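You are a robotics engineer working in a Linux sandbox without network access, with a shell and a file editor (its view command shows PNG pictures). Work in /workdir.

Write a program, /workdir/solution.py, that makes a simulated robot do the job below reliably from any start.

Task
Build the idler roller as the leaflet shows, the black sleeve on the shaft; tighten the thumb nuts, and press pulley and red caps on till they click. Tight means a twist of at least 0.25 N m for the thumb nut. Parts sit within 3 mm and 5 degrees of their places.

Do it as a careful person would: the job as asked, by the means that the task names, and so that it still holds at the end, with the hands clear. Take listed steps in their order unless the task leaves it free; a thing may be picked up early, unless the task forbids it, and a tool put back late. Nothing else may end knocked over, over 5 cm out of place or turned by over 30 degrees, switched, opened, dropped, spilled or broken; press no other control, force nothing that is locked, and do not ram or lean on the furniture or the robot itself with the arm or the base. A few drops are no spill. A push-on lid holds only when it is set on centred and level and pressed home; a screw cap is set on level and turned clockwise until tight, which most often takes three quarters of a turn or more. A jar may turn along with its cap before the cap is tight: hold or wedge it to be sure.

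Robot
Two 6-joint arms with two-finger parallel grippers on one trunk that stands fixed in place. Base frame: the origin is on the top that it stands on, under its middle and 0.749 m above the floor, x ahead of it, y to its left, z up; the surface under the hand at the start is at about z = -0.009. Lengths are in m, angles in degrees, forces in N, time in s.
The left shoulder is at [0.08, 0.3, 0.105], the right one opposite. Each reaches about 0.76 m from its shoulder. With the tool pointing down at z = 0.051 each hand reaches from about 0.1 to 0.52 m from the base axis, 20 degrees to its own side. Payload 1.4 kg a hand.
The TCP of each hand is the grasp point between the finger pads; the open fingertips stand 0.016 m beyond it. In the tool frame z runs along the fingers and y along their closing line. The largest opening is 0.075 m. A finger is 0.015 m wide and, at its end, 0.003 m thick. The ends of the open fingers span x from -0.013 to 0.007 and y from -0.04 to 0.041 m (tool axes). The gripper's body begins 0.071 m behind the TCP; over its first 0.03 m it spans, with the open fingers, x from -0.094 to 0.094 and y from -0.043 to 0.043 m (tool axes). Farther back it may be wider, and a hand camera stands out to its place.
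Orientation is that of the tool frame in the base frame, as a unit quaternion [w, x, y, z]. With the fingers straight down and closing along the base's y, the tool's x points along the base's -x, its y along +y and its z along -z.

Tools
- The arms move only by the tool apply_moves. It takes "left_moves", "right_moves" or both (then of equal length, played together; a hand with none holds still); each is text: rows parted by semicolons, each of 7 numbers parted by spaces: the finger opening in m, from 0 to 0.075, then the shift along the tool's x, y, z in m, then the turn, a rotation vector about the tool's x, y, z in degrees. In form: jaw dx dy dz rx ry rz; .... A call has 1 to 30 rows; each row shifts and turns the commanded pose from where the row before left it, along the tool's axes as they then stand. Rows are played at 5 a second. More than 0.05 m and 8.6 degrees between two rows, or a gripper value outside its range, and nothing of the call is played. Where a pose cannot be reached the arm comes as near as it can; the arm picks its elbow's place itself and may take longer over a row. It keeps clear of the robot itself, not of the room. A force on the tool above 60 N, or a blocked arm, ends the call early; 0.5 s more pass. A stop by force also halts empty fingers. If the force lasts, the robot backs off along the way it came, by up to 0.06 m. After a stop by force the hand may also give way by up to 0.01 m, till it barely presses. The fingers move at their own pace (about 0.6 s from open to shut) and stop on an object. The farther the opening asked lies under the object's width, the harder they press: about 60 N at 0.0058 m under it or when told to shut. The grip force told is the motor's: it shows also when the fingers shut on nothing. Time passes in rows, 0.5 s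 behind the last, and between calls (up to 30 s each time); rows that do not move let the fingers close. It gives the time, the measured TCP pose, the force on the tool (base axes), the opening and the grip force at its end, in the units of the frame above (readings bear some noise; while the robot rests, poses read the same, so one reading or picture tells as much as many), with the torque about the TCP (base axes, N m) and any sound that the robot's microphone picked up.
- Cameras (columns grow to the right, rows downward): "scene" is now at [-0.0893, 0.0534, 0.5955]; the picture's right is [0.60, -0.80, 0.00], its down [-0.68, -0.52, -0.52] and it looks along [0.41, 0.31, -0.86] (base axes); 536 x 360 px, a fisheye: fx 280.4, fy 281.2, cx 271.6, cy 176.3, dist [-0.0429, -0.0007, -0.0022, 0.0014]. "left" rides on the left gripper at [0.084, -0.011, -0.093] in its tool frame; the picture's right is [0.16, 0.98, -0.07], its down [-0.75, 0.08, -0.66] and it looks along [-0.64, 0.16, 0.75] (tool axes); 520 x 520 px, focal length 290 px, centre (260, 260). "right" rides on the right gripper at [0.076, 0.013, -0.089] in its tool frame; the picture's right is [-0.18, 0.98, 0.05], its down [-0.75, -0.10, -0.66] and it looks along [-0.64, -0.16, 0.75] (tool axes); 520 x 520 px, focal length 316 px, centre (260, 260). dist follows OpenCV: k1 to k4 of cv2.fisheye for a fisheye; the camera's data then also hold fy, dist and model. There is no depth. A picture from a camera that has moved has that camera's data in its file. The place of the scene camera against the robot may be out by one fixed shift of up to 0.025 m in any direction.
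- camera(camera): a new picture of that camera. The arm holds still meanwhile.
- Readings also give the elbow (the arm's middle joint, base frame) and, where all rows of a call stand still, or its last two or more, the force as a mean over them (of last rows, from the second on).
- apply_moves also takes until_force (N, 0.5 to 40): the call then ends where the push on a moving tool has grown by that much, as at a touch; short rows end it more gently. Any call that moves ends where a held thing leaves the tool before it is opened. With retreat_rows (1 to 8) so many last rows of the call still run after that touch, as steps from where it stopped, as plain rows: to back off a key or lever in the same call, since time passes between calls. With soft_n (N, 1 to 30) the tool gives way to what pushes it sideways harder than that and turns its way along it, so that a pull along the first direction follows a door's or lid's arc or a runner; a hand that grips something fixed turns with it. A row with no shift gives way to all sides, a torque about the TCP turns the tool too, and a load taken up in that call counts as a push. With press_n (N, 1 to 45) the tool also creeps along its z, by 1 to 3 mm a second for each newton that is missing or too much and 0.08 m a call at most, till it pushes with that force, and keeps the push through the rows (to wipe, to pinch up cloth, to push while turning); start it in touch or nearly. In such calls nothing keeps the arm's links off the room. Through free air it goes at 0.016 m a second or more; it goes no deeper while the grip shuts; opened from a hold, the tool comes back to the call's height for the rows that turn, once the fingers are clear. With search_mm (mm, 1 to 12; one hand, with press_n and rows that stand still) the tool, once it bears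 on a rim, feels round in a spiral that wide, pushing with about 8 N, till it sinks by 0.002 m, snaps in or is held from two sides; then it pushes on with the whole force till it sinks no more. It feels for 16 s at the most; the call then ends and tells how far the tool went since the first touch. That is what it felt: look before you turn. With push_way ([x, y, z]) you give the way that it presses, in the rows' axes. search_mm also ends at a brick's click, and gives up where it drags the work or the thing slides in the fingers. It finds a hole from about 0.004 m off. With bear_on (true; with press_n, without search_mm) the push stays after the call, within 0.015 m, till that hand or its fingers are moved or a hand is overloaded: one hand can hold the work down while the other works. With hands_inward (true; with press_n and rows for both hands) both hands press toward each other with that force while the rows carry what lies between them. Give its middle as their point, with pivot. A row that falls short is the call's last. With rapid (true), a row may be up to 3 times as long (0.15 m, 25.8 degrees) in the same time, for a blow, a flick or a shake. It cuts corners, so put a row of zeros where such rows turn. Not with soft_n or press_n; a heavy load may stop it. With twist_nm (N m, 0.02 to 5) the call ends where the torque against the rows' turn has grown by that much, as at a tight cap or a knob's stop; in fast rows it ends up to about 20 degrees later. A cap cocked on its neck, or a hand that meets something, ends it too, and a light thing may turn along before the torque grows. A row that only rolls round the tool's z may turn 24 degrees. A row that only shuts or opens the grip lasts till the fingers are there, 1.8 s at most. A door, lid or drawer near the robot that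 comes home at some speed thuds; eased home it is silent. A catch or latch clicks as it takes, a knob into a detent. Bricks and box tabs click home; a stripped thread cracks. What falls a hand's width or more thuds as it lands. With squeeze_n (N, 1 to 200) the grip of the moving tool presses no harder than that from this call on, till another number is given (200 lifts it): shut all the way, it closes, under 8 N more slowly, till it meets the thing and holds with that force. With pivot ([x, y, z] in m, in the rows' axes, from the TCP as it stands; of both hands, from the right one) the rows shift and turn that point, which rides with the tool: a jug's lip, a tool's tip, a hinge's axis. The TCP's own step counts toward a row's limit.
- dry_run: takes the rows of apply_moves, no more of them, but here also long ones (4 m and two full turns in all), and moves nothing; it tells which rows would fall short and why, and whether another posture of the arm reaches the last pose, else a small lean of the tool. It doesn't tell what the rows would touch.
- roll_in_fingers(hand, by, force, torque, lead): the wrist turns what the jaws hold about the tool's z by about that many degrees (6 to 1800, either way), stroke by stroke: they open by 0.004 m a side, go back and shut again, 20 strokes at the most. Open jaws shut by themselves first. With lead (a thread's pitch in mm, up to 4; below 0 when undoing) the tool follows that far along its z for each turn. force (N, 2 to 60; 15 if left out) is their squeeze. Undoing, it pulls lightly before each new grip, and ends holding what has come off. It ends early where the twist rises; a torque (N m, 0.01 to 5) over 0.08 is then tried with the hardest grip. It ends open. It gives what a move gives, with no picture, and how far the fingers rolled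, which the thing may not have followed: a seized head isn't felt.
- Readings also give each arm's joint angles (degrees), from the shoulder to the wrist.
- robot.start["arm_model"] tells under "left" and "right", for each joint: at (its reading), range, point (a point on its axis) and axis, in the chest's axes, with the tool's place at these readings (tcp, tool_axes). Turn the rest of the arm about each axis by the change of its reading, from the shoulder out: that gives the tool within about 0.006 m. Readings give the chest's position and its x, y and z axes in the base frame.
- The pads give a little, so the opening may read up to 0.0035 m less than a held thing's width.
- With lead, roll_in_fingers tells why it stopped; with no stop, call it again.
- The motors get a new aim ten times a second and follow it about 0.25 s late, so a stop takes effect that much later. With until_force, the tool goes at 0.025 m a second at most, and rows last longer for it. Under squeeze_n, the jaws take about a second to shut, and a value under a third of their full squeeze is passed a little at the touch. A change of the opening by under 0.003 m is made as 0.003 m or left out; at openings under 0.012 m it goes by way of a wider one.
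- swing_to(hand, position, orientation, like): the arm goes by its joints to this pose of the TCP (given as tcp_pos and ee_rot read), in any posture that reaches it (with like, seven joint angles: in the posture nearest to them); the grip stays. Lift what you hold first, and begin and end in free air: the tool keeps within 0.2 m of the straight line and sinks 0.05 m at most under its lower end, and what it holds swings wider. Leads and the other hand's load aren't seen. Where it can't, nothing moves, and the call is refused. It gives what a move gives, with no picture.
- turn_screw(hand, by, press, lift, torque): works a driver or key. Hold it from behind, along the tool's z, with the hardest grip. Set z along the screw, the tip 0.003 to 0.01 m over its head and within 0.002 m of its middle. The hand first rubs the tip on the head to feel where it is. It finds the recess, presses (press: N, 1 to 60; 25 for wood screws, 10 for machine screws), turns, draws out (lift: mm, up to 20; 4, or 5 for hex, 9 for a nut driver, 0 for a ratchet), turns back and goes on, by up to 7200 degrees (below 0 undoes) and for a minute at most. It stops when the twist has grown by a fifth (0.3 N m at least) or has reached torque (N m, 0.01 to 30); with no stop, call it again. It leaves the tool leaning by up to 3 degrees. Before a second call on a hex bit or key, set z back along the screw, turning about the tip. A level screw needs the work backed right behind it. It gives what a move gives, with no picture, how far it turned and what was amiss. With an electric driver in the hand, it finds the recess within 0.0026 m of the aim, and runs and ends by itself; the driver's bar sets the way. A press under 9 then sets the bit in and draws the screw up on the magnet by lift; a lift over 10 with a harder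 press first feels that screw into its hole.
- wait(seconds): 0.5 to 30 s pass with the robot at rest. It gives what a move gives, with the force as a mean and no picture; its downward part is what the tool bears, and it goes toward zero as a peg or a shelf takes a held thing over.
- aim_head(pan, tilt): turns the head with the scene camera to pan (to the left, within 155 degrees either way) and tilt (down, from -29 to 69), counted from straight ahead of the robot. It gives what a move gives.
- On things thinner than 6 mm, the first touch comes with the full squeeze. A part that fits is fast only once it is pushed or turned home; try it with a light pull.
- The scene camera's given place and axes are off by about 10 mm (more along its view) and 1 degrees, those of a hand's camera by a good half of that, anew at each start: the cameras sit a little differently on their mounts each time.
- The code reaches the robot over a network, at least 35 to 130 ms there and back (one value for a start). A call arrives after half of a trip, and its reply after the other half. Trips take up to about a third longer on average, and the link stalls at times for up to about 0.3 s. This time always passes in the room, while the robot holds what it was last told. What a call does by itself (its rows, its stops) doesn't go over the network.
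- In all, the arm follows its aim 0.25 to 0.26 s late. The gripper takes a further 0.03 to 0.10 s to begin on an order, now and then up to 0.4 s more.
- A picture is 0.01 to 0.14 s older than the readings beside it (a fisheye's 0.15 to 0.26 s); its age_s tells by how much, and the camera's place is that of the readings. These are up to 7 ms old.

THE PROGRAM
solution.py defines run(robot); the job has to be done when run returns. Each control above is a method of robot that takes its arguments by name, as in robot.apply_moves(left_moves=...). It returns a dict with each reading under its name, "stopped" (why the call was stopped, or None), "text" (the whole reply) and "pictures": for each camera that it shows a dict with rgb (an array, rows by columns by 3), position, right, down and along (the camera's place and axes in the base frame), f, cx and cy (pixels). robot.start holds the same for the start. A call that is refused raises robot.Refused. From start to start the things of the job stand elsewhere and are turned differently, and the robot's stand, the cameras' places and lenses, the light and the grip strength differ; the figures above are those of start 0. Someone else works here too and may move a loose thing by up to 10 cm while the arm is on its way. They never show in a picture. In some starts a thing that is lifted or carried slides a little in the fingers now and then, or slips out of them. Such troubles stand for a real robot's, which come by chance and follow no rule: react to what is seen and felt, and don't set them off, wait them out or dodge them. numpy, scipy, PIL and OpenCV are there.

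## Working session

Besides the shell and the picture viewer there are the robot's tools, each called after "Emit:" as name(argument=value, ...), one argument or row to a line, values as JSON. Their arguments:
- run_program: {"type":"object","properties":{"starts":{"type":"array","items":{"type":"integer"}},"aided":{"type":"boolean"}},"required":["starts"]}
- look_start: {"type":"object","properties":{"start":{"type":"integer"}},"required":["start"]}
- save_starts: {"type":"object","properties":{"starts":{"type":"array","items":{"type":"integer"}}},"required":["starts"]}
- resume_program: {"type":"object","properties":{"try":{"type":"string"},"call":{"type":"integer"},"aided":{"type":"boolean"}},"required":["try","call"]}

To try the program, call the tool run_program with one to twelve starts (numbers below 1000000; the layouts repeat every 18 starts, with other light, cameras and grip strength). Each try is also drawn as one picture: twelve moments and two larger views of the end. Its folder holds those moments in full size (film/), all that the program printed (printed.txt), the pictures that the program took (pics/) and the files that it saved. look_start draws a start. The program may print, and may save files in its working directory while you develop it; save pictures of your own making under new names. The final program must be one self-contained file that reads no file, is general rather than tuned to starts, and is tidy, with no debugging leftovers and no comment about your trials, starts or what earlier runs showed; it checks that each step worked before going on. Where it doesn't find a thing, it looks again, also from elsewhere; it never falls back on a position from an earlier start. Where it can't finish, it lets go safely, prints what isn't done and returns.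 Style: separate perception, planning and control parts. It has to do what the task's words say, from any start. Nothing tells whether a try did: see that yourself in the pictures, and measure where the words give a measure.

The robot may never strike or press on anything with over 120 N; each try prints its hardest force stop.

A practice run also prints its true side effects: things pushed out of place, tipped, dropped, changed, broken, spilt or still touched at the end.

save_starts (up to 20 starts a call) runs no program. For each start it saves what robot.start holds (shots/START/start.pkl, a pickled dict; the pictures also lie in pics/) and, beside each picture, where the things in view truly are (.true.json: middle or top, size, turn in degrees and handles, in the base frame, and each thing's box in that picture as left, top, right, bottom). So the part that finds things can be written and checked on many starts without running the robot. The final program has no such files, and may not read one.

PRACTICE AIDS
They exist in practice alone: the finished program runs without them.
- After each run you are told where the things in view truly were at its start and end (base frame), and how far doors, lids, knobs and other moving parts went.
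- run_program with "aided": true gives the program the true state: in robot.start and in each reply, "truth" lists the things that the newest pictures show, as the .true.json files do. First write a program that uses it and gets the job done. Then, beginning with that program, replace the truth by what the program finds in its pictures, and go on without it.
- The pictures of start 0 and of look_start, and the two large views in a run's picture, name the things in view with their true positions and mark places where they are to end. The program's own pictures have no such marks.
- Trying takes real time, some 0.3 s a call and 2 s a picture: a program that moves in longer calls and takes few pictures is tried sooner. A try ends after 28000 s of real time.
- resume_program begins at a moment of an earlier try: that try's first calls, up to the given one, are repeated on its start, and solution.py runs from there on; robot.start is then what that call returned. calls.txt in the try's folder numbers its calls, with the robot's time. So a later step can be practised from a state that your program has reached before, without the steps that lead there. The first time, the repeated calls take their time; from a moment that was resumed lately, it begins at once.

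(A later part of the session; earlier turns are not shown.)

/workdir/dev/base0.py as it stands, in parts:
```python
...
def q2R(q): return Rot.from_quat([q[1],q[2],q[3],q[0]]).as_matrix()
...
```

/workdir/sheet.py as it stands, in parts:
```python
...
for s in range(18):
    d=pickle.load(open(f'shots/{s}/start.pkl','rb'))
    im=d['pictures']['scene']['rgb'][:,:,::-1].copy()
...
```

Emit:
run_program(
  starts=[5],
  aided=true,
)

```text
start 5: the program ran to its end; ended at 53 s after 53 calls; force stops 0; side effects: none; picture: runs/003_start5/film.png
truly, at the start (base frame, m): bearing bed middle [0.328, 0.126, 0.019], turned -94.0 degrees; bearing shell middle [0.21, 0.345, 0.001], turned -104.0 degrees; idler shaft middle [0.393, 0.395, 0.009], turned -10.0 degrees; roller sleeve middle [0.336, 0.453, 0.013], turned -10.0 degrees; bearing cap middle [0.397, -0.064, 0.006], turned -58.0 degrees; bearing cap middle [0.452, -0.122, 0.006], turned 174.0 degrees; belt pulley middle [0.316, 0.35, 0.013], turned -10.0 degrees; nipple cap middle [0.422, -0.193, 0.0], turned 83.0 degrees; thumb nut middle [0.315, -0.108, 0.004], turned -114.0 degrees; thumb nut middle [0.341, -0.15, 0.004], turned 14.0 degrees; nipple cap middle [0.497, -0.197, 0.0], turned -50.0 degrees; thumb nut middle [0.345, -0.19, 0.004], turned 7.0 degrees; thumb nut middle [0.358, -0.23, 0.004], turned 99.0 degrees; idler shaft tray middle [0.314, 0.408, 0.002], turned -100.0 degrees; idler cap tray middle [0.394, -0.157, -0.003], turned -67.0 degrees; idler roller leaflet middle [0.613, 0.203, 0.123], turned -82.0 degrees
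truly, at the end (base frame, m): bearing bed middle [0.328, 0.126, 0.019], turned -94.0 degrees; bearing shell middle [0.26, 0.502, 0.001], turned 80.0 degrees; bearing shell middle [0.25, 0.448, 0.001], turned 80.0 degrees; bearing shell middle [0.25, 0.398, 0.001], turned -86.0 degrees; bearing shell middle [0.21, 0.345, 0.001], turned -104.0 degrees; idler shaft middle [0.393, 0.395, 0.009], turned -10.0 degrees; roller sleeve middle [0.335, 0.45, 0.013], turned -10.0 degrees; bearing cap middle [0.397, -0.064, 0.006], turned -58.0 degrees; bearing cap middle [0.452, -0.122, 0.006], turned 174.0 degrees; belt pulley middle [0.316, 0.35, 0.013], turned -10.0 degrees; nipple cap middle [0.422, -0.193, 0.0], turned 83.0 degrees; thumb nut middle [0.315, -0.108, 0.004], turned -114.0 degrees; thumb nut middle [0.341, -0.15, 0.004], turned 14.0 degrees; nipple cap middle [0.497, -0.197, 0.0], turned -50.0 degrees; thumb nut middle [0.345, -0.19, 0.004], turned 7.0 degrees; thumb nut middle [0.358, -0.23, 0.004], turned 99.0 degrees
[-4.2, 1.3, -1.7] [20.3, 22.9, 0.0, 84.1, 57.1, 93.3, 15.4]
left cmd [0.33  0.126 0.11 ] err [ 5.2 52.3 -6.5] [ 0.6 -1.5 -0.7] None 16.4 [2.9, -1.4, 1.4] [21.5, 14.4, 0.0, 93.0, 71.6, 91.1, 20.7]
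left cmd [0.33  0.126 0.08 ] err [-5.3 55.4 -1. ] [ 1.1  0.5 -0.5] None 17.5 [2.8, -0.6, 0.6] [21.5, 14.4, 0.0, 98.9, 67.5, 90.8, 21.0]
left cmd [0.33  0.126 0.08 ] err [-2.8 53.9 -2.1] [ 0.8 -0.2 -0.3] None 18.4 [2.9, -0.8, 1.4] [21.5, 14.4, 0.0, 99.0, 66.7, 90.8, 21.2]
left cmd [0.33  0.126 0.08 ] err [-2.8 53.9 -2.1] [ 0.8 -0.2 -0.3] None 19.2 [3.0, -0.8, 0.4] [21.5, 14.4, 0.0, 99.0, 66.7, 90.8, 21.2]
left cmd [0.33  0.126 0.08 ] err [-2.8 53.9 -2.1] [ 0.8 -0.2 -0.3] None 20.0 [1.0, -0.2, 1.0] [21.5, 14.4, 0.0, 99.0, 66.7, 90.8, 21.2]
left cmd [0.33 0.17 0.08] err [-5.3 53.5 -4.4] [1.1 0.5 2.8] None 22.4 [3.7, -1.0, 0.4] [21.9, 10.1, 0.0, 105.1, 65.6, 90.8, -35.4]
left cmd [0.33 0.17 0.08] err [-4.3 53.9 -3.2] [1.  0.2 2.4] None 24.1 [3.8, -1.9, 0.6] [24.6, 6.3, 0.0, 109.2, 65.2, 90.8, -62.9]
left cmd [0.33 0.4  0.1 ] err [-7.4 51.9 -3.3] [ 1.  -0.7 -1.4] None 27.6 [-3.2, -2.2, -2.2] [-25.9, 14.5, 0.0, 94.5, 69.9, 90.6, -27.3]
left cmd [0.316 0.35  0.06 ] err [-9.7 53.3 -5.8] [-0.2  2.1 -1.3] None 29.0 [3.6, 0.9, -0.3] [-19.2, 11.8, 0.0, 108.2, 62.0, 90.5, -20.4]
left cmd [0.316 0.35  0.06 ] err [-6.9 52.  -5.9] [ 0.   1.  -2.6] None 31.7 [2.9, 0.8, -0.2] [-27.9, 9.4, 0.0, 110.8, 60.6, 90.5, 39.5]
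left cmd [0.316 0.35  0.06 ] err [-6.8 52.3 -4.3] [0.2 0.9 2.4] None 36.6 [2.9, 1.2, 0.7] [-12.8, 3.3, 0.0, 117.3, 60.3, 90.4, -80.4]
left cmd [0.38 0.33 0.05] err [-6.5 50.8 -1.2] [ 0.6 -1.1 -1.9] None 39.6 [-4.5, -0.7, -1.6] [-12.3, 21.4, 0.0, 96.3, 61.0, 90.4, -14.3]
left cmd [0.38 0.33 0.05] err [-4.5 50.4 -8.1] [-0.1  1.1 -2.7] None 42.5 [4.3, 1.0, 1.0] [-19.8, 21.2, 0.0, 98.6, 61.3, 90.4, 47.5]
left cmd [0.4  0.46 0.05] err [-3.5 49.2  0.8] [ 0.9 -0.9  1. ] None 45.5 [-3.4, -2.8, -1.2] [-28.7, 36.8, 0.0, 72.5, 69.4, 90.4, -27.7]
left cmd [0.4  0.46 0.05] err [-9.  53.1 -9.3] [-0.4  1.7  2.6] None 48.0 [4.1, 3.7, 0.2] [-26.2, 31.0, 0.0, 84.5, 66.2, 90.4, -83.6]
left cmd [0.336 0.453 0.05 ] err [-6.7 47.6 -6.6] [-0.3  1.5  0.5] None 49.3 [2.6, 1.1, 0.9] [-28.9, 17.5, 0.0, 103.2, 60.8, 90.4, -88.4]
left cmd [0.24 0.47 0.04] err [-4.9 52.1 -6. ] [-0.6  1.1 -2.5] None 51.8 [2.5, 1.6, 0.2] [-44.9, 13.1, 0.0, 111.3, 56.9, 90.4, -47.4]
left cmd [0.22 0.37 0.04] err [-4.9 56.5 -2.6] [ 0.   0.3 -1.5] None 53.4 [0.9, 2.5, -0.2] [-32.1, -4.1, 0.0, 129.0, 55.4, 90.2, -33.6]
```

```bash
cd /workdir/runs/003_start5; ls . pics film; head -c 5000 printed.txt; head -20 calls.txt
```

```text
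.:
calls.txt
film
film.png
log.pkl
pics
printed.txt
solution.py

film:
00_0s.png
01_6s.png
02_12s.png
03_18s.png
04_24s.png
05_32s.png
06_32s.png
07_37s.png
08_43s.png
09_48s.png
10_53s.png
11_53s.png

pics:
000_left.json
000_left.png
000_right.json
000_right.png
000_scene.json
000_scene.png
002_left.json
002_left.png
004_left.json
004_left.png
006_left.json
006_left.png
009_left.json
009_left.png
011_left.json
011_left.png
013_left.json
013_left.png
015_left.json
015_left.png
018_left.json
018_left.png
020_left.json
020_left.png
022_left.json
022_left.png
024_left.json
024_left.png
027_left.json
027_left.png
032_left.json
032_left.png
035_left.json
035_left.png
037_left.json
037_left.png
039_left.json
039_left.png
042_left.json
042_left.png
044_left.json
044_left.png
047_left.json
047_left.png
050_left.json
050_left.png
052_left.json
052_left.png
055_left.json
055_left.png
057_left.json
057_left.png
059_left.json
059_left.png
062_left.json
062_left.png
left cmd [0.33 0.25 0.17] err [-2.7 -0.1  2.8] [-0.9  1.2  0.5] None 1.4 [1.4, 0.5, 2.5] [9.9, -7.0, 0.0, 99.9, 68.1, 89.1, 0.8]
clock: 1.4
left_tcp_pos: [0.3273, 0.2499, 0.1728]
left_ee_rot: [0.163, 0.08, 0.983, -0.023]
left_force: [1.4, 0.5, 2.5]
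left_moment: [-0.03, -0.04, -0.01]
left_gripper_width: 0.0751
left_finger_force: 0.0
left_joint angles: [9.9, -7.0, 0.0, 99.9, 68.1, 89.1, 0.8]
left_elbow: [0.048, 0.302, 0.3668]
right_tcp_pos: [0.3988, -0.2951, 0.1212]
right_ee_rot: [-0.009, -0.01, 1.0, 0.007]
right_force: [-0.2, 1.9, -0.9]
right_moment: [-0.03, -0.02, -0.03]
right_gripper_width: 0.0751
right_finger_force: 0.1
right_joint angles: [0.5, 25.9, 0.0, 73.7, 81.3, 89.2, -0.6]
right_elbow: [0.1949, -0.2989, 0.343]
left joints allow a turn about the tool's z of: [120.0, -120.0]
chest position: [0.0001, 0.0002, 0.1049]
chest axes: [[1.0, 0.0, 0.0], [0.0, 1.0, 0.0], [0.0, 0.0, 1.0]]
head pan, tilt: [12.8, 55.5]
dict_keys(['stopped', 'text', 'clock', 'left_tcp_pos', 'left_ee_rot', 'left_force', 'left_moment', 'left_gripper_width', 'left_finger_force', 'left_joint angles', 'left_elbow', 'right_tcp_pos', 'right_ee_rot', 'right_force', 'right_moment', 'right_gripper_width', 'right_finger_force', 'right_joint angles', 'right_elbow', "left joints allow a turn about the tool's z of", 'chest position', 'chest axes', 'head pan, tilt', 'truth', 'pictures']) dict_keys([])
taken
dict_keys(['stopped', 'text', 'taken', 'truth', 'pictures'])
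left cmd [0.4  0.21 0.19] err [-8.4  1.4 -2.3] [-0.2  1.  -1.6] None 2.7 [-2.1, 1.1, -1.5] [15.7, 4.5, 0.0, 86.1, 65.7, 94.2, 10.3]
left cmd [0.47 0.31 0.22] err [1.6 1.2 2.5] [ 0.8 -1.6  1.5] None 4.4 [-4.6, 0.5, -3.9] [-1.5, 20.9, 0.0, 58.2, 74.3, 89.4, -3.0]
left cmd [0.49 0.21 0.22] err [ 1.1 -2.4  4. ] [-0.8 -1.2 -1.9] None 5.9 [-5.0, 1.4, -3.9] [12.4, 31.2, 0.0, 42.0, 80.6, 92.7, 7.1]
left cmd [0.5  0.11 0.22] err [-7.1 48.3  2.1] [-0.7 -0.8 -1.3] None 7.3 [-3.5, 1.1, -3.1] [18.9, 40.1, 0.0, 26.9, 87.8, 95.7, 13.6]
left cmd [0.47 0.11 0.14] err [-13.5  53.8 -12.4] [ 0.8  3.8 -0.7] None 8.7 [4.4, -2.2, 0.5] [19.9, 23.2, 0.0, 75.9, 60.6, 96.3, 14.9]
left cmd [0.46 0.21 0.14] err [-4.4 51.5 -7.7] [0.9 1.3 1.7] None 10.2 [4.1, -0.4, 1.3] [6.2, 15.3, 0.0, 86.1, 55.0, 92.7, 4.2]
left cmd [0.44 0.31 0.14] err [-4.4 53.2 -7.5] [0.5 1.2 1.8] None 11.7 [3.7, 1.2, 1.3] [-10.1, 11.5, 0.0, 90.8, 54.3, 85.9, -10.5]
left cmd [0.43 0.26 0.08] err [-6.1 50.1  6.4] [-0.6 -1.  -1.1] None 13.0 [0.1, 0.1, 0.6] [-1.9, 15.4, 0.0, 95.3, 53.5, 87.7, -5.7]
left cmd [0.44 0.11 0.09] err [-6.2 49.   0.4] [-1.2 -1.1 -1.5] None 14.9 [-4.2, 1.3, -1.7] [20.3, 22.9, 0.0, 84.1, 57.1, 93.3, 15.4]
left cmd [0.33  0.126 0.11 ] err [ 5.2 52.3 -6.5] [ 0.6 -1.5 -0.7] None 16.4 [2.9, -1.4, 1.4] [21.5, 14.4, 0.0, 93.0, 71.6, 91.1, 20.7]
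left cmd [0.33  0.126 0.08 ] err [-5.3 55.4 -1. ] [ 1.1  0.5 -0.5] None 17.5 [2.8, -0.6, 0.6] [21.5, 14.4, 0.0, 98.9, 67.5, 90.8, 21.0]
left cmd [0.33  0.126 0.08 ] err [-2.8 53.9 -2.1] [ 0.8 -0.2 -0.3] None 18.4 [2.9, -0.8, 1.4] [21.5, 14.4, 0.0, 99.0, 66.7, 90.8, 21.2]
left cmd [0.33  0.126 0.08 ] err [-2.8 53.9 -2.1] [ 0.8 -0.2 -0.3] None 19.2 [3.0, -0.8, 0.4] [21.5, 14.4, 0.0, 99.0, 66.7, 90.8, 21.2]
left cmd [0.33  0.126 0.08 ] err [-2.8 53.9 -2.1] [ 0.8 -0.2 -0.3] None 20.0 [1.0, -0.2, 1.0] [21.5, 14.4, 0.0, 99.0, 66.7, 90.8, 21.2]
left cmd [0.33 0.17 0.08] err [-5.3 53.5 -4.4] [1.1 0.5 2.8] None 22.4 [3.7, -1.0, 0.4] [21.9, 10.1, 0.0, 105.1, 65.6, 90.8, -35.4]
left cmd [0.33 0.17 0.08] err [-4.3 53.9 -3.2] [1.  0.2 2.4] None 24.1 [3.8, -1.9, 0.6] [24.6, 6.3, 0.0, 109.2, 65.2, 90.8, -62.9]
left cmd [0.33 0.4  0.1 ] err [-7.4 51.9 -3.3] [ 1.  -0.7 -1.4] None 27.6 [-3.2, -2.2, -2.2] [-25.9, 14.5, 0.0, 94.5, 69.9, 90.6, -27.3]
left cmd [0.316 0.35  0.06 ] err [-9.7 53.3 -5.8] [-0.2  2.1 -1.3] None 29.0 [3.6, 0.9, -0.3] [-19.2, 11.8, 0.0, 108.2, 62.0, 90.5, -20.4]
left cmd [0.316 0.35  0.06 ] err [-6.9 52.  -5.9] [ 0.   1.  -2.6] None 31.7 [2.9, 0.8, -0.2] [-27.9, 9.4, 0.0, 110.8, 60.6, 90.5, 39.5]
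left cmd [0.316 0.35  0.06 ] err [-6.8 52.3 -4.3] [0.2 0.9 2.4] None 36.6 [2.9, 1.2, 0.7] [-12.8, 3.3, 0.0, 117.3, 60.3, 90.4, -80.4]
left cmd [0.38 0.33 0.05] err [-6.5 50.8 -1.2] [ 0.6 -1.1 -1.9] None 39.6 [-4.5, -0.7, -1.6] [-12.3, 21.4, 0.0, 96.3, 61.0, 90.4, -14.3]
left cmd [0.38 0.33 0.05] err [-4.5 50.4 -8.1] [-0.1  1.1 -2.7] None 42.5 [4.3, 1.0, 1.0] [-19.8, 21.2, 0.0, 98.6, 61.3, 90.4, 47.5]
left cmd [0.4  0.46 0.05] err [-3.5 49.2  0.8] [ 0.9 -0.9  1. ] None 45.5 [-3.4, -2.8, -1.2] [-28.7, 36.8, 0.0, 72.5, 69.4, 90.4, -27.7]
left cmd [0.4  0.46 0.05] err [-9.  53.1 -9.3] [-0.4  1.7  2.6] None 48.0 [4.1, 3.7, 0.2] [-26.2, 31.0, 0.0, 84.5, 66.2, 90.4, -83.6]
left cmd [0.336 0.453 0.05 ] err [-6.7 47.6 -6.6] [-0.3  1.5  0.5] None 49.3 [2.6, 1.1, 0.9] [-28.9, 17.5, 0.0, 103.2, 60.8, 90.4, -88.4]
left cmd [0.24 0.47 0.04] err [-4.9 52.1 -6. ] [-0.6  1.1 -2.5] None 51.8 [2.5, 1.6, 0.2] [-44.9, 13.1, 0.0, 111.3, 56.9, 90.4, -47.4]
left cmd [0.22 0.37 0.04] err [-4.9 56.5 -2.6] [ 0.   0.1 1.4 s apply_moves
2 1.5 s camera
3 2.7 s apply_moves
4 2.8 s camera
5 4.4 s apply_moves
6 4.5 s camera
7 5.9 s apply_moves
8 6.0 s camera
9 7.3 s apply_moves
10 7.4 s camera
11 8.7 s apply_moves
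12 8.7 s camera
13 10.2 s apply_moves
14 10.3 s camera
15 11.7 s apply_moves
16 11.8 s camera
17 13.0 s apply_moves
18 13.1 s camera
19 14.9 s apply_moves
20 15.0 s camera
```

View /workdir/runs/003_start5/film.png

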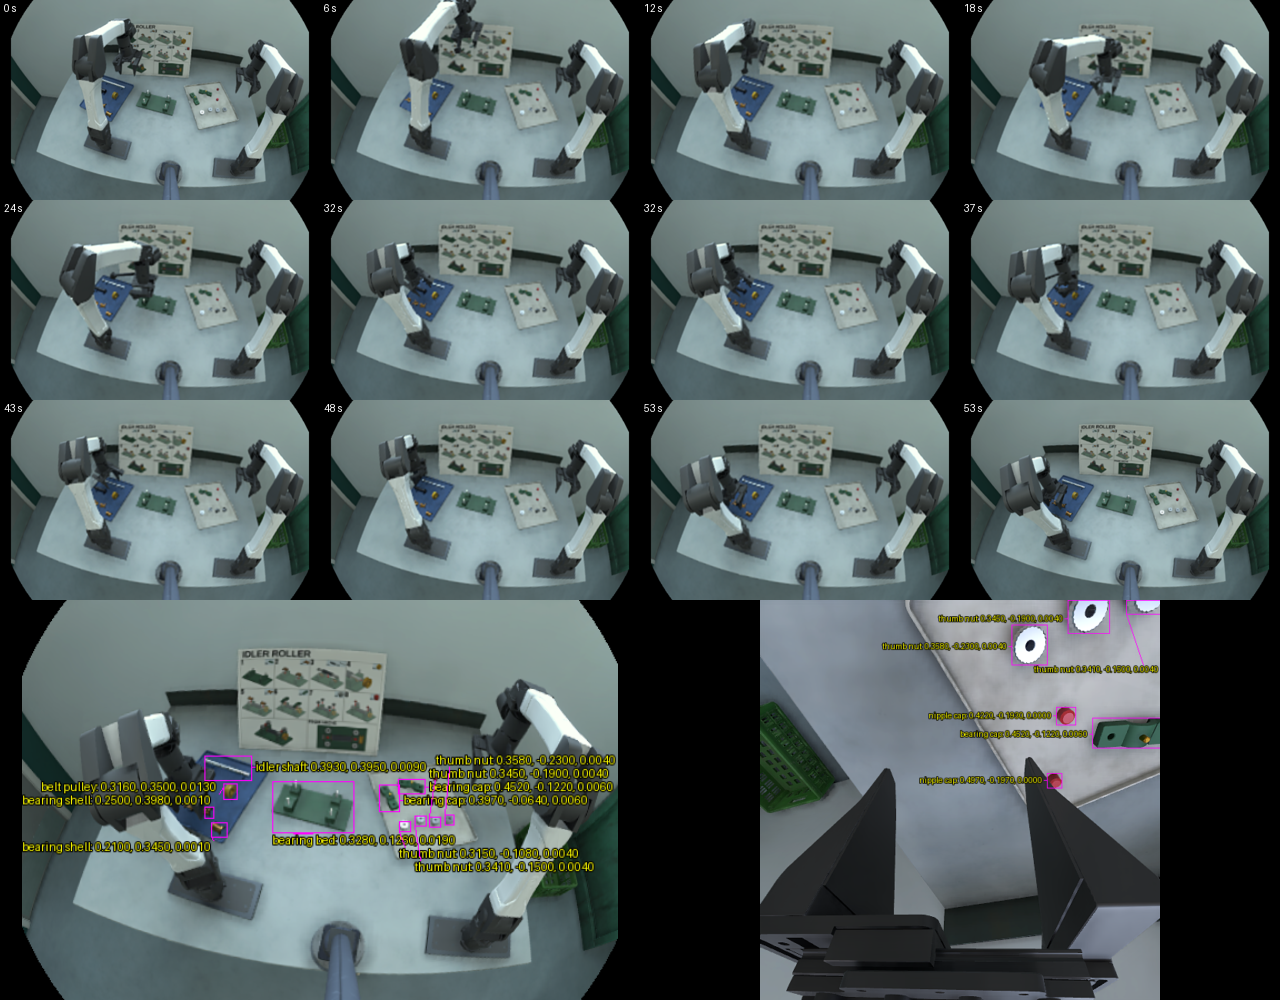

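```bash
cd /workdir; cat > mont.py <<'E'
#!/usr/bin/env python3
"""mont.py out cols scale rot files..."""
import sys,cv2,numpy as np,os
out,cols,sc,rot=sys.argv[1],int(sys.argv[2]),float(sys.argv[3]),int(sys.argv[4])
ims=[]
for f in sys.argv[5:]:
    crop=None
    if ':' in f: f,c=f.split(':'); crop=list(map(int,c.split(',')))
    im=cv2.imread(f)
    if crop: im=im[crop[1]:crop[3],crop[0]:crop[2]]
    if rot: im=im[::-1,::-1]
    im=cv2.resize(im,None,fx=sc,fy=sc,interpolation=cv2.INTER_CUBIC if sc>1 else cv2.INTER_AREA)
    cv2.putText(im,os.path.basename(f)[:-4],(5,18),0,0.55,(0,255,255),1)
    ims.append(im)
h=max(i.shape[0] for i in ims);w=max(i.shape[1] for i in ims)
ims=[cv2.copyMakeBorder(i,0,h-i.shape[0],0,w-i.shape[1],0) for i in ims]
while len(ims)%cols: ims.append(np.zeros_like(ims[0]))
cv2.imwrite(out,np.vstack([np.hstack(ims[i:i+cols]) for i in range(0,len(ims),cols)]))
E
chmod +x mont.py; cd runs/003_start5/pics; /workdir/mont.py /workdir/v/a.png 3 1 1 002_left.png 004_left.png 006_left.png 009_left.png 011_left.png 013_left.png 015_left.png 018_left.png 022_left.png; cd ..; python3 -c "
import pickle
L=pickle.load(open('log.pkl','rb'))
print(L[9][1]['text']); print(L[10][1]['truth'][:2]); print(L[9][1]['truth'][:2])"
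```

```text
clock: 7.3
left_tcp_pos: [0.4929, 0.1583, 0.2221]
left_ee_rot: [0.223, 0.035, 0.974, -0.014]
left_force: [-3.5, 1.1, -3.1]
left_moment: [-0.06, -0.06, -0.07]
left_gripper_width: 0.0751
left_finger_force: 0.0
left_joint angles: [18.9, 40.1, 0.0, 26.9, 87.8, 95.7, 13.6]
left_elbow: [0.2399, 0.2381, 0.307]
left hand out of reach, approached as far as the arm can: row 3 (row 3: joint 4 at its end (1 is at the shoulder); short by 0.026 m and 0.0 degrees)
right_tcp_pos: [0.3988, -0.2951, 0.1212]
right_ee_rot: [-0.009, -0.01, 1.0, 0.007]
right_force: [-1.1, 0.7, 0.5]
right_moment: [0.01, -0.04, 0.01]
right_gripper_width: 0.0751
right_finger_force: 0.0
right_joint angles: [0.5, 25.9, 0.0, 73.7, 81.3, 89.2, -0.6]
right_elbow: [0.1949, -0.2989, 0.343]
left joints allow a turn about the tool's z of: [130.0, -100.0]
chest position: [0.0001, 0.0002, 0.1049]
chest axes: [[1.0, 0.0, 0.0], [0.0, 1.0, 0.0], [0.0, 0.0, 1.0]]
head pan, tilt: [12.8, 55.5]
[{'name': 'bearing bed', 'centre': [0.328, 0.126, 0.019], 'size': [0.19, 0.091, 0.057], 'yaw': -94.0, 'tilt': 0, 'foot_top_z': [-0.01, 0.048]}, {'name': 'bearing shell', 'centre': [0.21, 0.345, 0.001], 'size': [0.029, 0.029, 0.014], 'yaw': -104.0, 'tilt': 180, 'foot_top_z': [-0.006, 0.009]}]
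[{'name': 'bearing bed', 'centre': [0.328, 0.126, 0.019], 'size': [0.19, 0.091, 0.057], 'yaw': -94.0, 'tilt': 0, 'foot_top_z': [-0.01, 0.048]}, {'name': 'bearing shell', 'centre': [0.21, 0.345, 0.001], 'size': [0.029, 0.029, 0.014], 'yaw': -104.0, 'tilt': 180, 'foot_top_z': [-0.006, 0.009]}]
```

View /workdir/v/a.png

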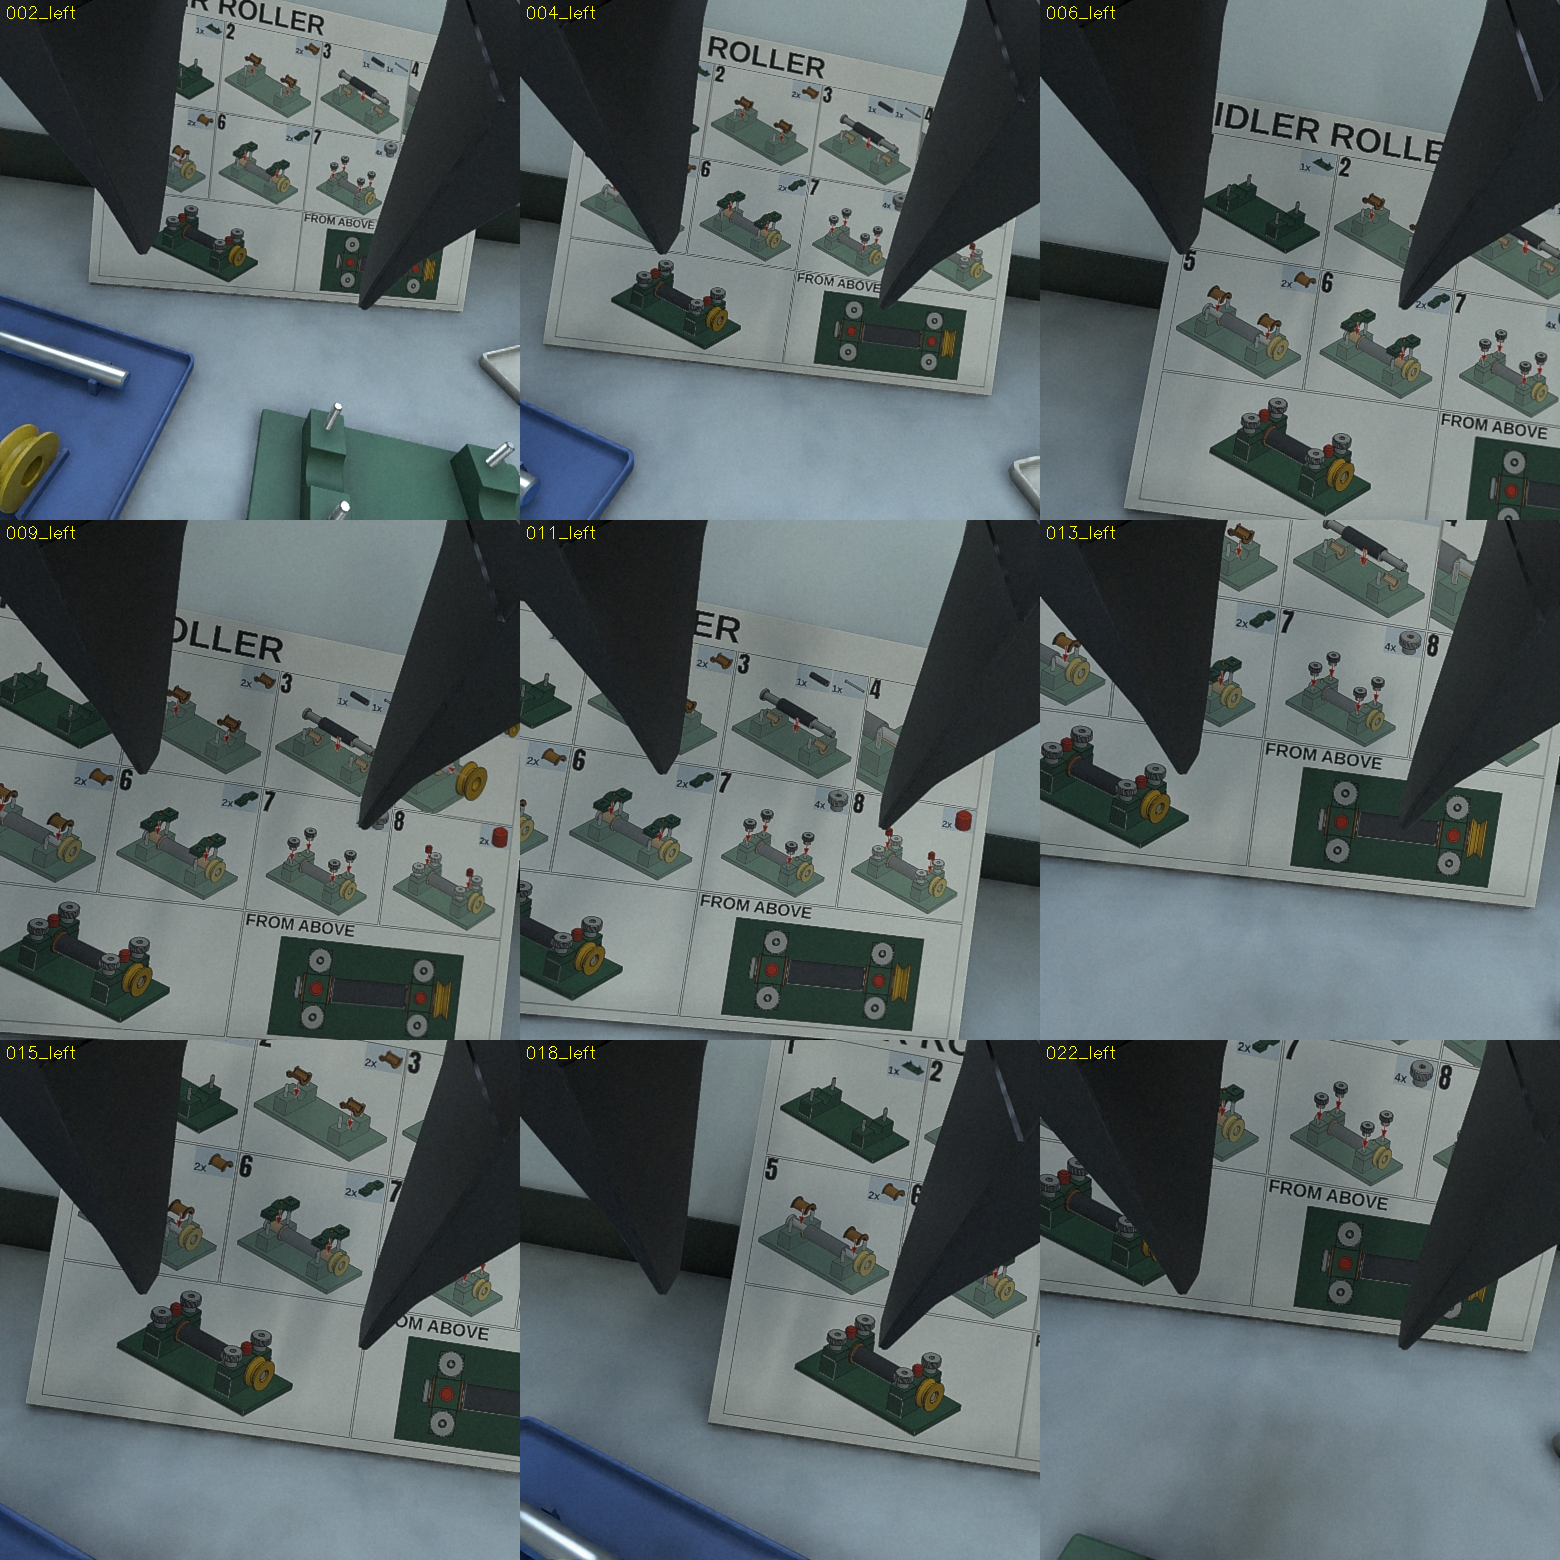

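```bash
cd /workdir/runs/003_start5/pics; /workdir/mont.py /workdir/v/a.png 3 1 1 024_left.png 027_left.png 035_left.png 037_left.png 039_left.png 042_left.png 044_left.png 047_left.png 050_left.png;  /workdir/mont.py /workdir/v/b.png 3 1 1 052_left.png 055_left.png 057_left.png 059_left.png 062_left.png 032_left.png
```

```text
(no output)
```

View /workdir/v/a.png

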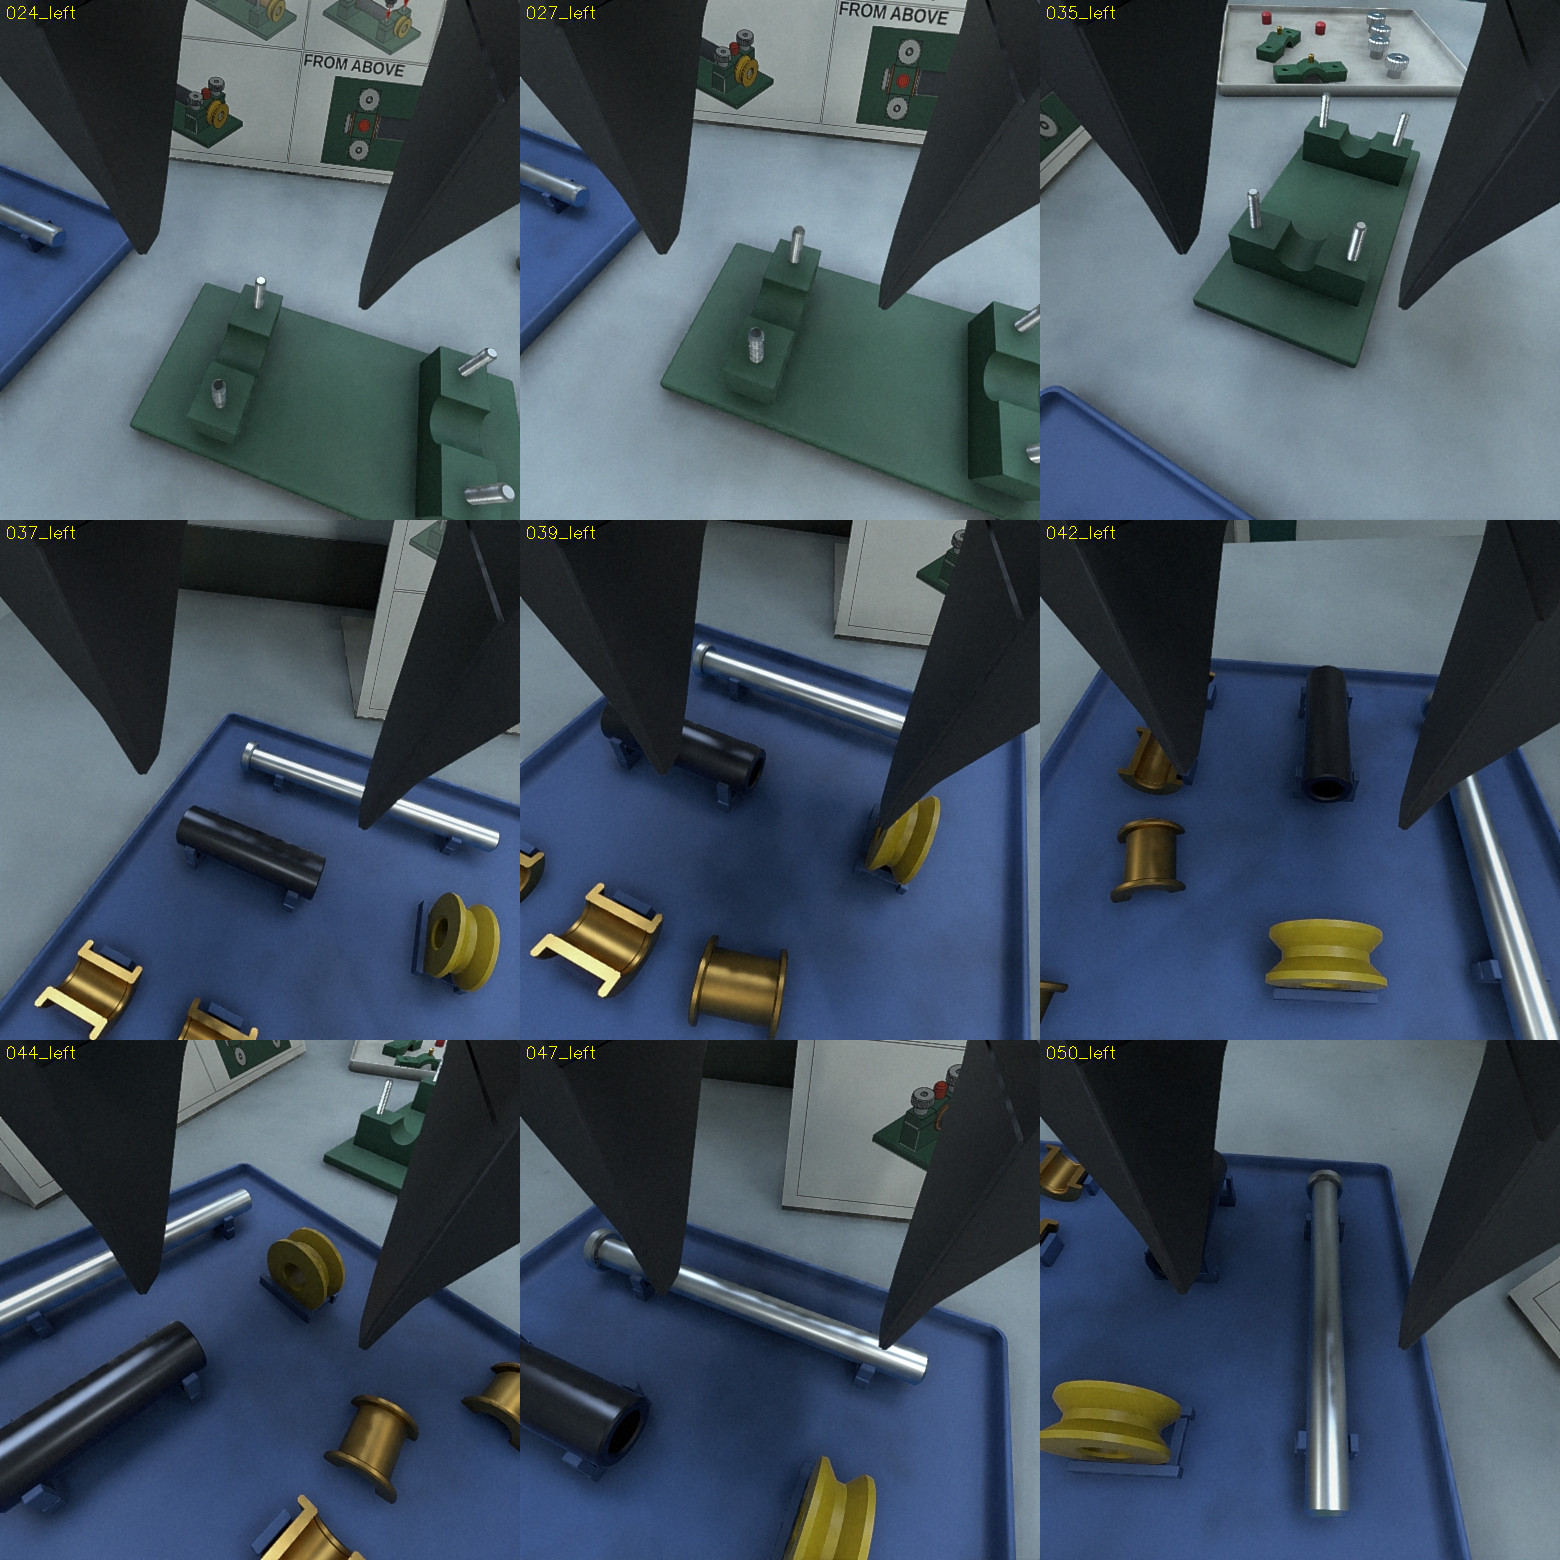

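View /workdir/v/b.png

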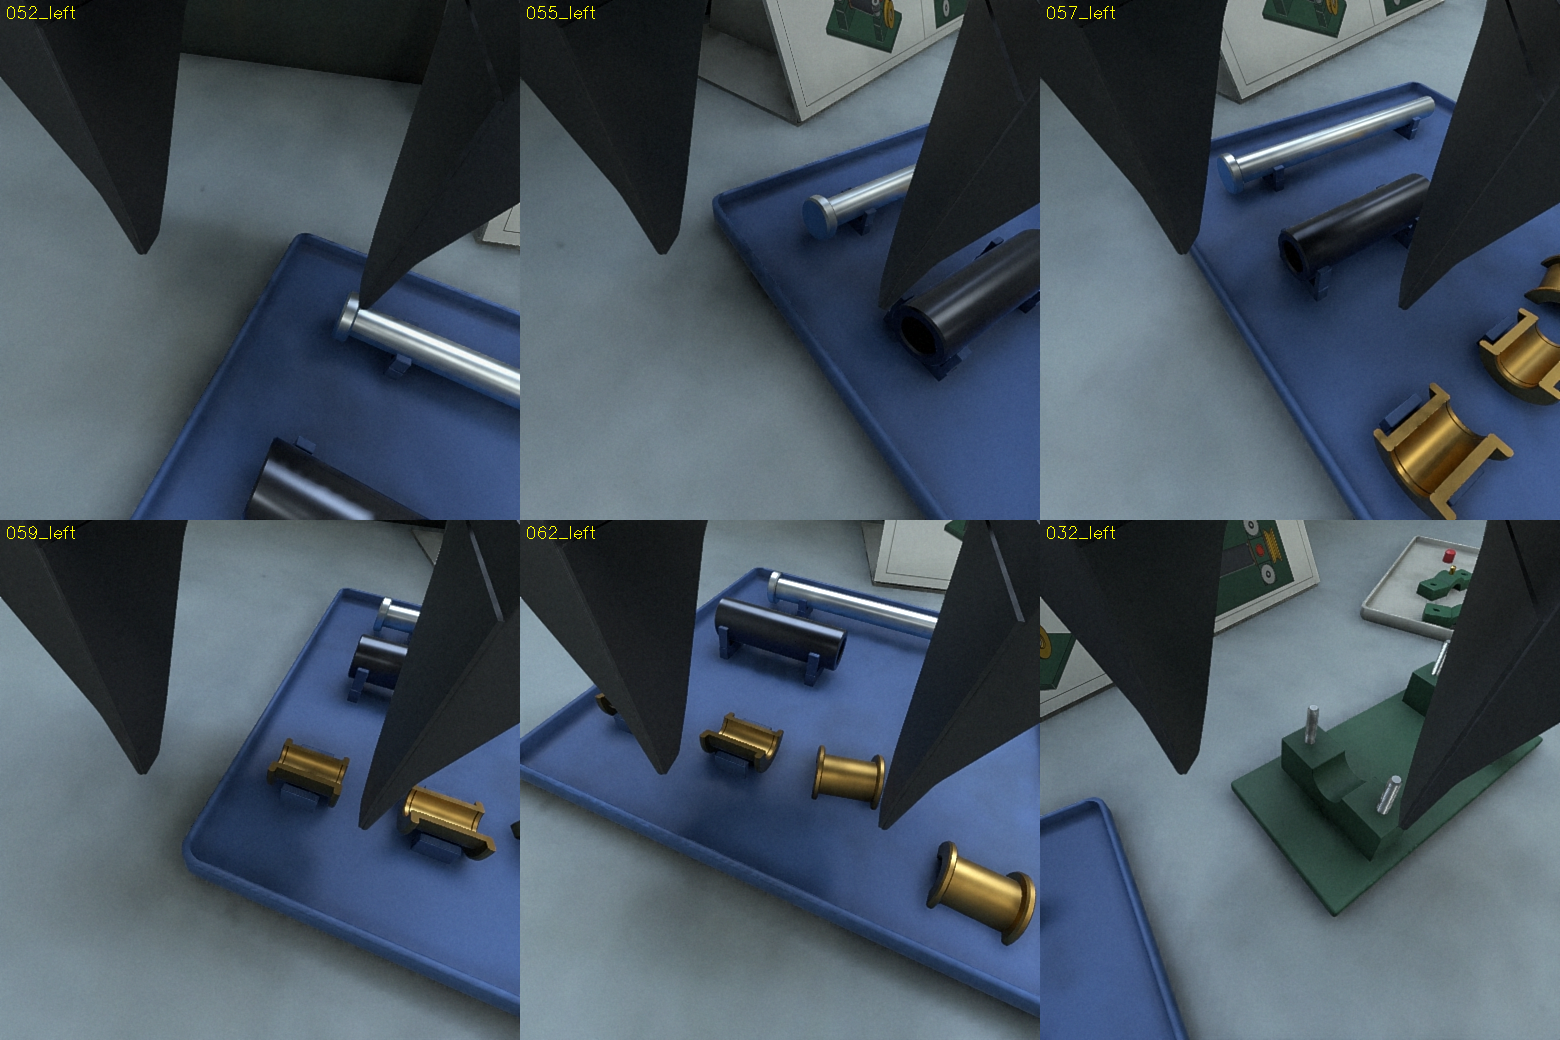

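```bash
cd /workdir; python3 - <<'E'
import pickle,numpy as np,cv2
exec(open('dev/base0.py').read())
np.set_printoptions(precision=4,suppress=True,linewidth=200)
ims={'left':[],'right':[]}
for side in ['left','right']:
  for s in range(18):
    d=pickle.load(open(f'shots/{s}/start.pkl','rb'))
    p=np.array(d[side+'_tcp_pos']);R=q2R(d[side+'_ee_rot']);c=d['pictures'][side]
    print(side,s,R.T@(c['position']-p),R.T@c['right'],R.T@c['along'],c['f'],c['rgb'].shape,[k for k in c if k not in('position','right','down','along','f','cx','cy','age_s','rgb')])
    im=cv2.resize(c['rgb'][::-1,::-1,::-1].copy(),None,fx=.5,fy=.5,interpolation=cv2.INTER_AREA);cv2.putText(im,side[0]+str(s),(5,20),0,.6,(0,255,255),1)
    ims[side].append(im)
a=ims['left']+ims['right']
cv2.imwrite('v/a.png',np.vstack([np.hstack(a[i*6:i*6+6]) for i in range(6)]))
E
```

```text
left 0 [ 0.0849 -0.0106 -0.093 ] [ 0.1624  0.9841 -0.0722] [-0.6429  0.161   0.7488] 289.6 (520, 520, 3) []
left 1 [ 0.0842 -0.0181 -0.0886] [0.2256 0.9739 0.0207] [-0.6084  0.1242  0.7839] 271.6 (520, 520, 3) []
left 2 [ 0.0796 -0.0169 -0.092 ] [0.2823 0.9575 0.0591] [-0.6805  0.1565  0.7158] 289.7 (520, 520, 3) []
left 3 [ 0.0768 -0.0192 -0.0878] [ 0.195   0.9763 -0.0932] [-0.6042  0.1944  0.7727] 324.1 (520, 520, 3) []
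left 4 [ 0.0809 -0.0132 -0.0933] [0.1816 0.9813 0.0626] [-0.6945  0.0828  0.7148] 290.7 (520, 520, 3) []
left 5 [ 0.0819 -0.0201 -0.0902] [0.2653 0.9637 0.0314] [-0.5807  0.1336  0.803 ] 334.4 (520, 520, 3) []
left 6 [ 0.075  -0.0191 -0.0889] [ 0.1484  0.9884 -0.033 ] [-0.6824  0.1265  0.7199] 278.0 (520, 520, 3) []
left 7 [ 0.0803 -0.0194 -0.089 ] [0.1639 0.9854 0.0456] [-0.6719  0.0778  0.7365] 306.8 (520, 520, 3) []
left 8 [ 0.0805 -0.0153 -0.0936] [ 0.1989  0.978  -0.0632] [-0.5688  0.1678  0.8052] 322.0 (520, 520, 3) []
left 9 [ 0.0811 -0.0209 -0.0933] [ 0.2969  0.9549 -0.0033] [-0.6375  0.2008  0.7439] 281.9 (520, 520, 3) []
left 10 [ 0.0806 -0.011  -0.0934] [ 0.2799  0.9599 -0.0144] [-0.6231  0.1931  0.7579] 298.7 (520, 520, 3) []
left 11 [ 0.082  -0.0117 -0.0925] [0.2112 0.9765 0.0439] [-0.6748  0.1132  0.7293] 269.3 (520, 520, 3) []
left 12 [ 0.0783 -0.0108 -0.0855] [ 0.2181  0.9758 -0.0192] [-0.6196  0.1535  0.7698] 317.4 (520, 520, 3) []
left 13 [ 0.082  -0.0177 -0.089 ] [ 0.1908  0.9769 -0.0953] [-0.6015  0.1931  0.7752] 311.1 (520, 520, 3) []
left 14 [ 0.0843 -0.0187 -0.0923] [ 0.2391  0.9699 -0.0461] [-0.6715  0.1996  0.7135] 305.3 (520, 520, 3) []
left 15 [ 0.0789 -0.0144 -0.0882] [0.271  0.9611 0.0535] [-0.6512  0.1422  0.7454] 272.1 (520, 520, 3) []
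left 16 [ 0.0785 -0.013  -0.0905] [ 0.1855  0.9809 -0.0603] [-0.6553  0.1692  0.7362] 274.2 (520, 520, 3) []
left 17 [ 0.0809 -0.0167 -0.0882] [ 0.1688  0.9838 -0.0596] [-0.6266  0.1538  0.764 ] 296.0 (520, 520, 3) []
right 0 [ 0.0757  0.0114 -0.0888] [-0.1844  0.9814  0.0535] [-0.6364 -0.1607  0.7543] 316.3 (520, 520, 3) []
right 1 [ 0.0742  0.0109 -0.0871] [-0.1816  0.9799  0.0819] [-0.5851 -0.1746  0.7919] 331.6 (520, 520, 3) []
right 2 [ 0.078   0.012  -0.0887] [-0.2582  0.966   0.0139] [-0.6527 -0.185   0.7347] 274.5 (520, 520, 3) []
right 3 [ 0.0825  0.0088 -0.0886] [-0.1969  0.9804 -0.0027] [-0.6011 -0.1186  0.7902] 326.6 (520, 520, 3) []
right 4 [ 0.0787  0.0126 -0.0883] [-0.204   0.9788  0.0169] [-0.5729 -0.1335  0.8087] 282.1 (520, 520, 3) []
right 5 [ 0.081   0.009  -0.0919] [-0.1161  0.9927  0.0329] [-0.6697 -0.1028  0.7355] 292.8 (520, 520, 3) []
right 6 [ 0.0782  0.0152 -0.0924] [-0.2809  0.9596 -0.0183] [-0.6842 -0.1869  0.7049] 335.3 (520, 520, 3) []
right 7 [ 0.0768  0.0096 -0.0888] [-0.2035  0.9782 -0.0411] [-0.6733 -0.1093  0.7312] 293.0 (520, 520, 3) []
right 8 [ 0.0833  0.0134 -0.0913] [-0.164   0.9864  0.0109] [-0.5842 -0.1061  0.8047] 306.4 (520, 520, 3) []
right 9 [ 0.0802  0.0089 -0.0915] [-0.2508  0.968   0.008 ] [-0.6602 -0.1771  0.7298] 280.8 (520, 520, 3) []
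right 10 [ 0.0764  0.0151 -0.0872] [-0.2373  0.968  -0.0814] [-0.6319 -0.0902  0.7697] 310.1 (520, 520, 3) []
right 11 [ 0.0755  0.0111 -0.0896] [-0.1774  0.9838 -0.0241] [-0.6628 -0.1013  0.7418] 303.7 (520, 520, 3) []
right 12 [ 0.0827  0.0085 -0.0924] [-0.2335  0.9723  0.0052] [-0.6752 -0.166   0.7187] 299.0 (520, 520, 3) []
right 13 [ 0.0829  0.0119 -0.0897] [-0.2292  0.9729 -0.0319] [-0.6909 -0.1395  0.7093] 308.1 (520, 520, 3) []
right 14 [ 0.08    0.0099 -0.0872] [-0.2399  0.9668 -0.0882] [-0.6577 -0.0951  0.7472] 293.2 (520, 520, 3) []
right 15 [ 0.0822  0.0103 -0.0894] [-0.2197  0.9729 -0.0729] [-0.681  -0.0994  0.7256] 299.2 (520, 520, 3) []
right 16 [ 0.0724  0.0197 -0.0876] [-0.2479  0.9688  0.0093] [-0.6553 -0.1747  0.7349] 281.0 (520, 520, 3) []
right 17 [ 0.0801  0.0111 -0.088 ] [-0.2876  0.9576 -0.0139] [-0.66   -0.1877  0.7275] 338.9 (520, 520, 3) []
```

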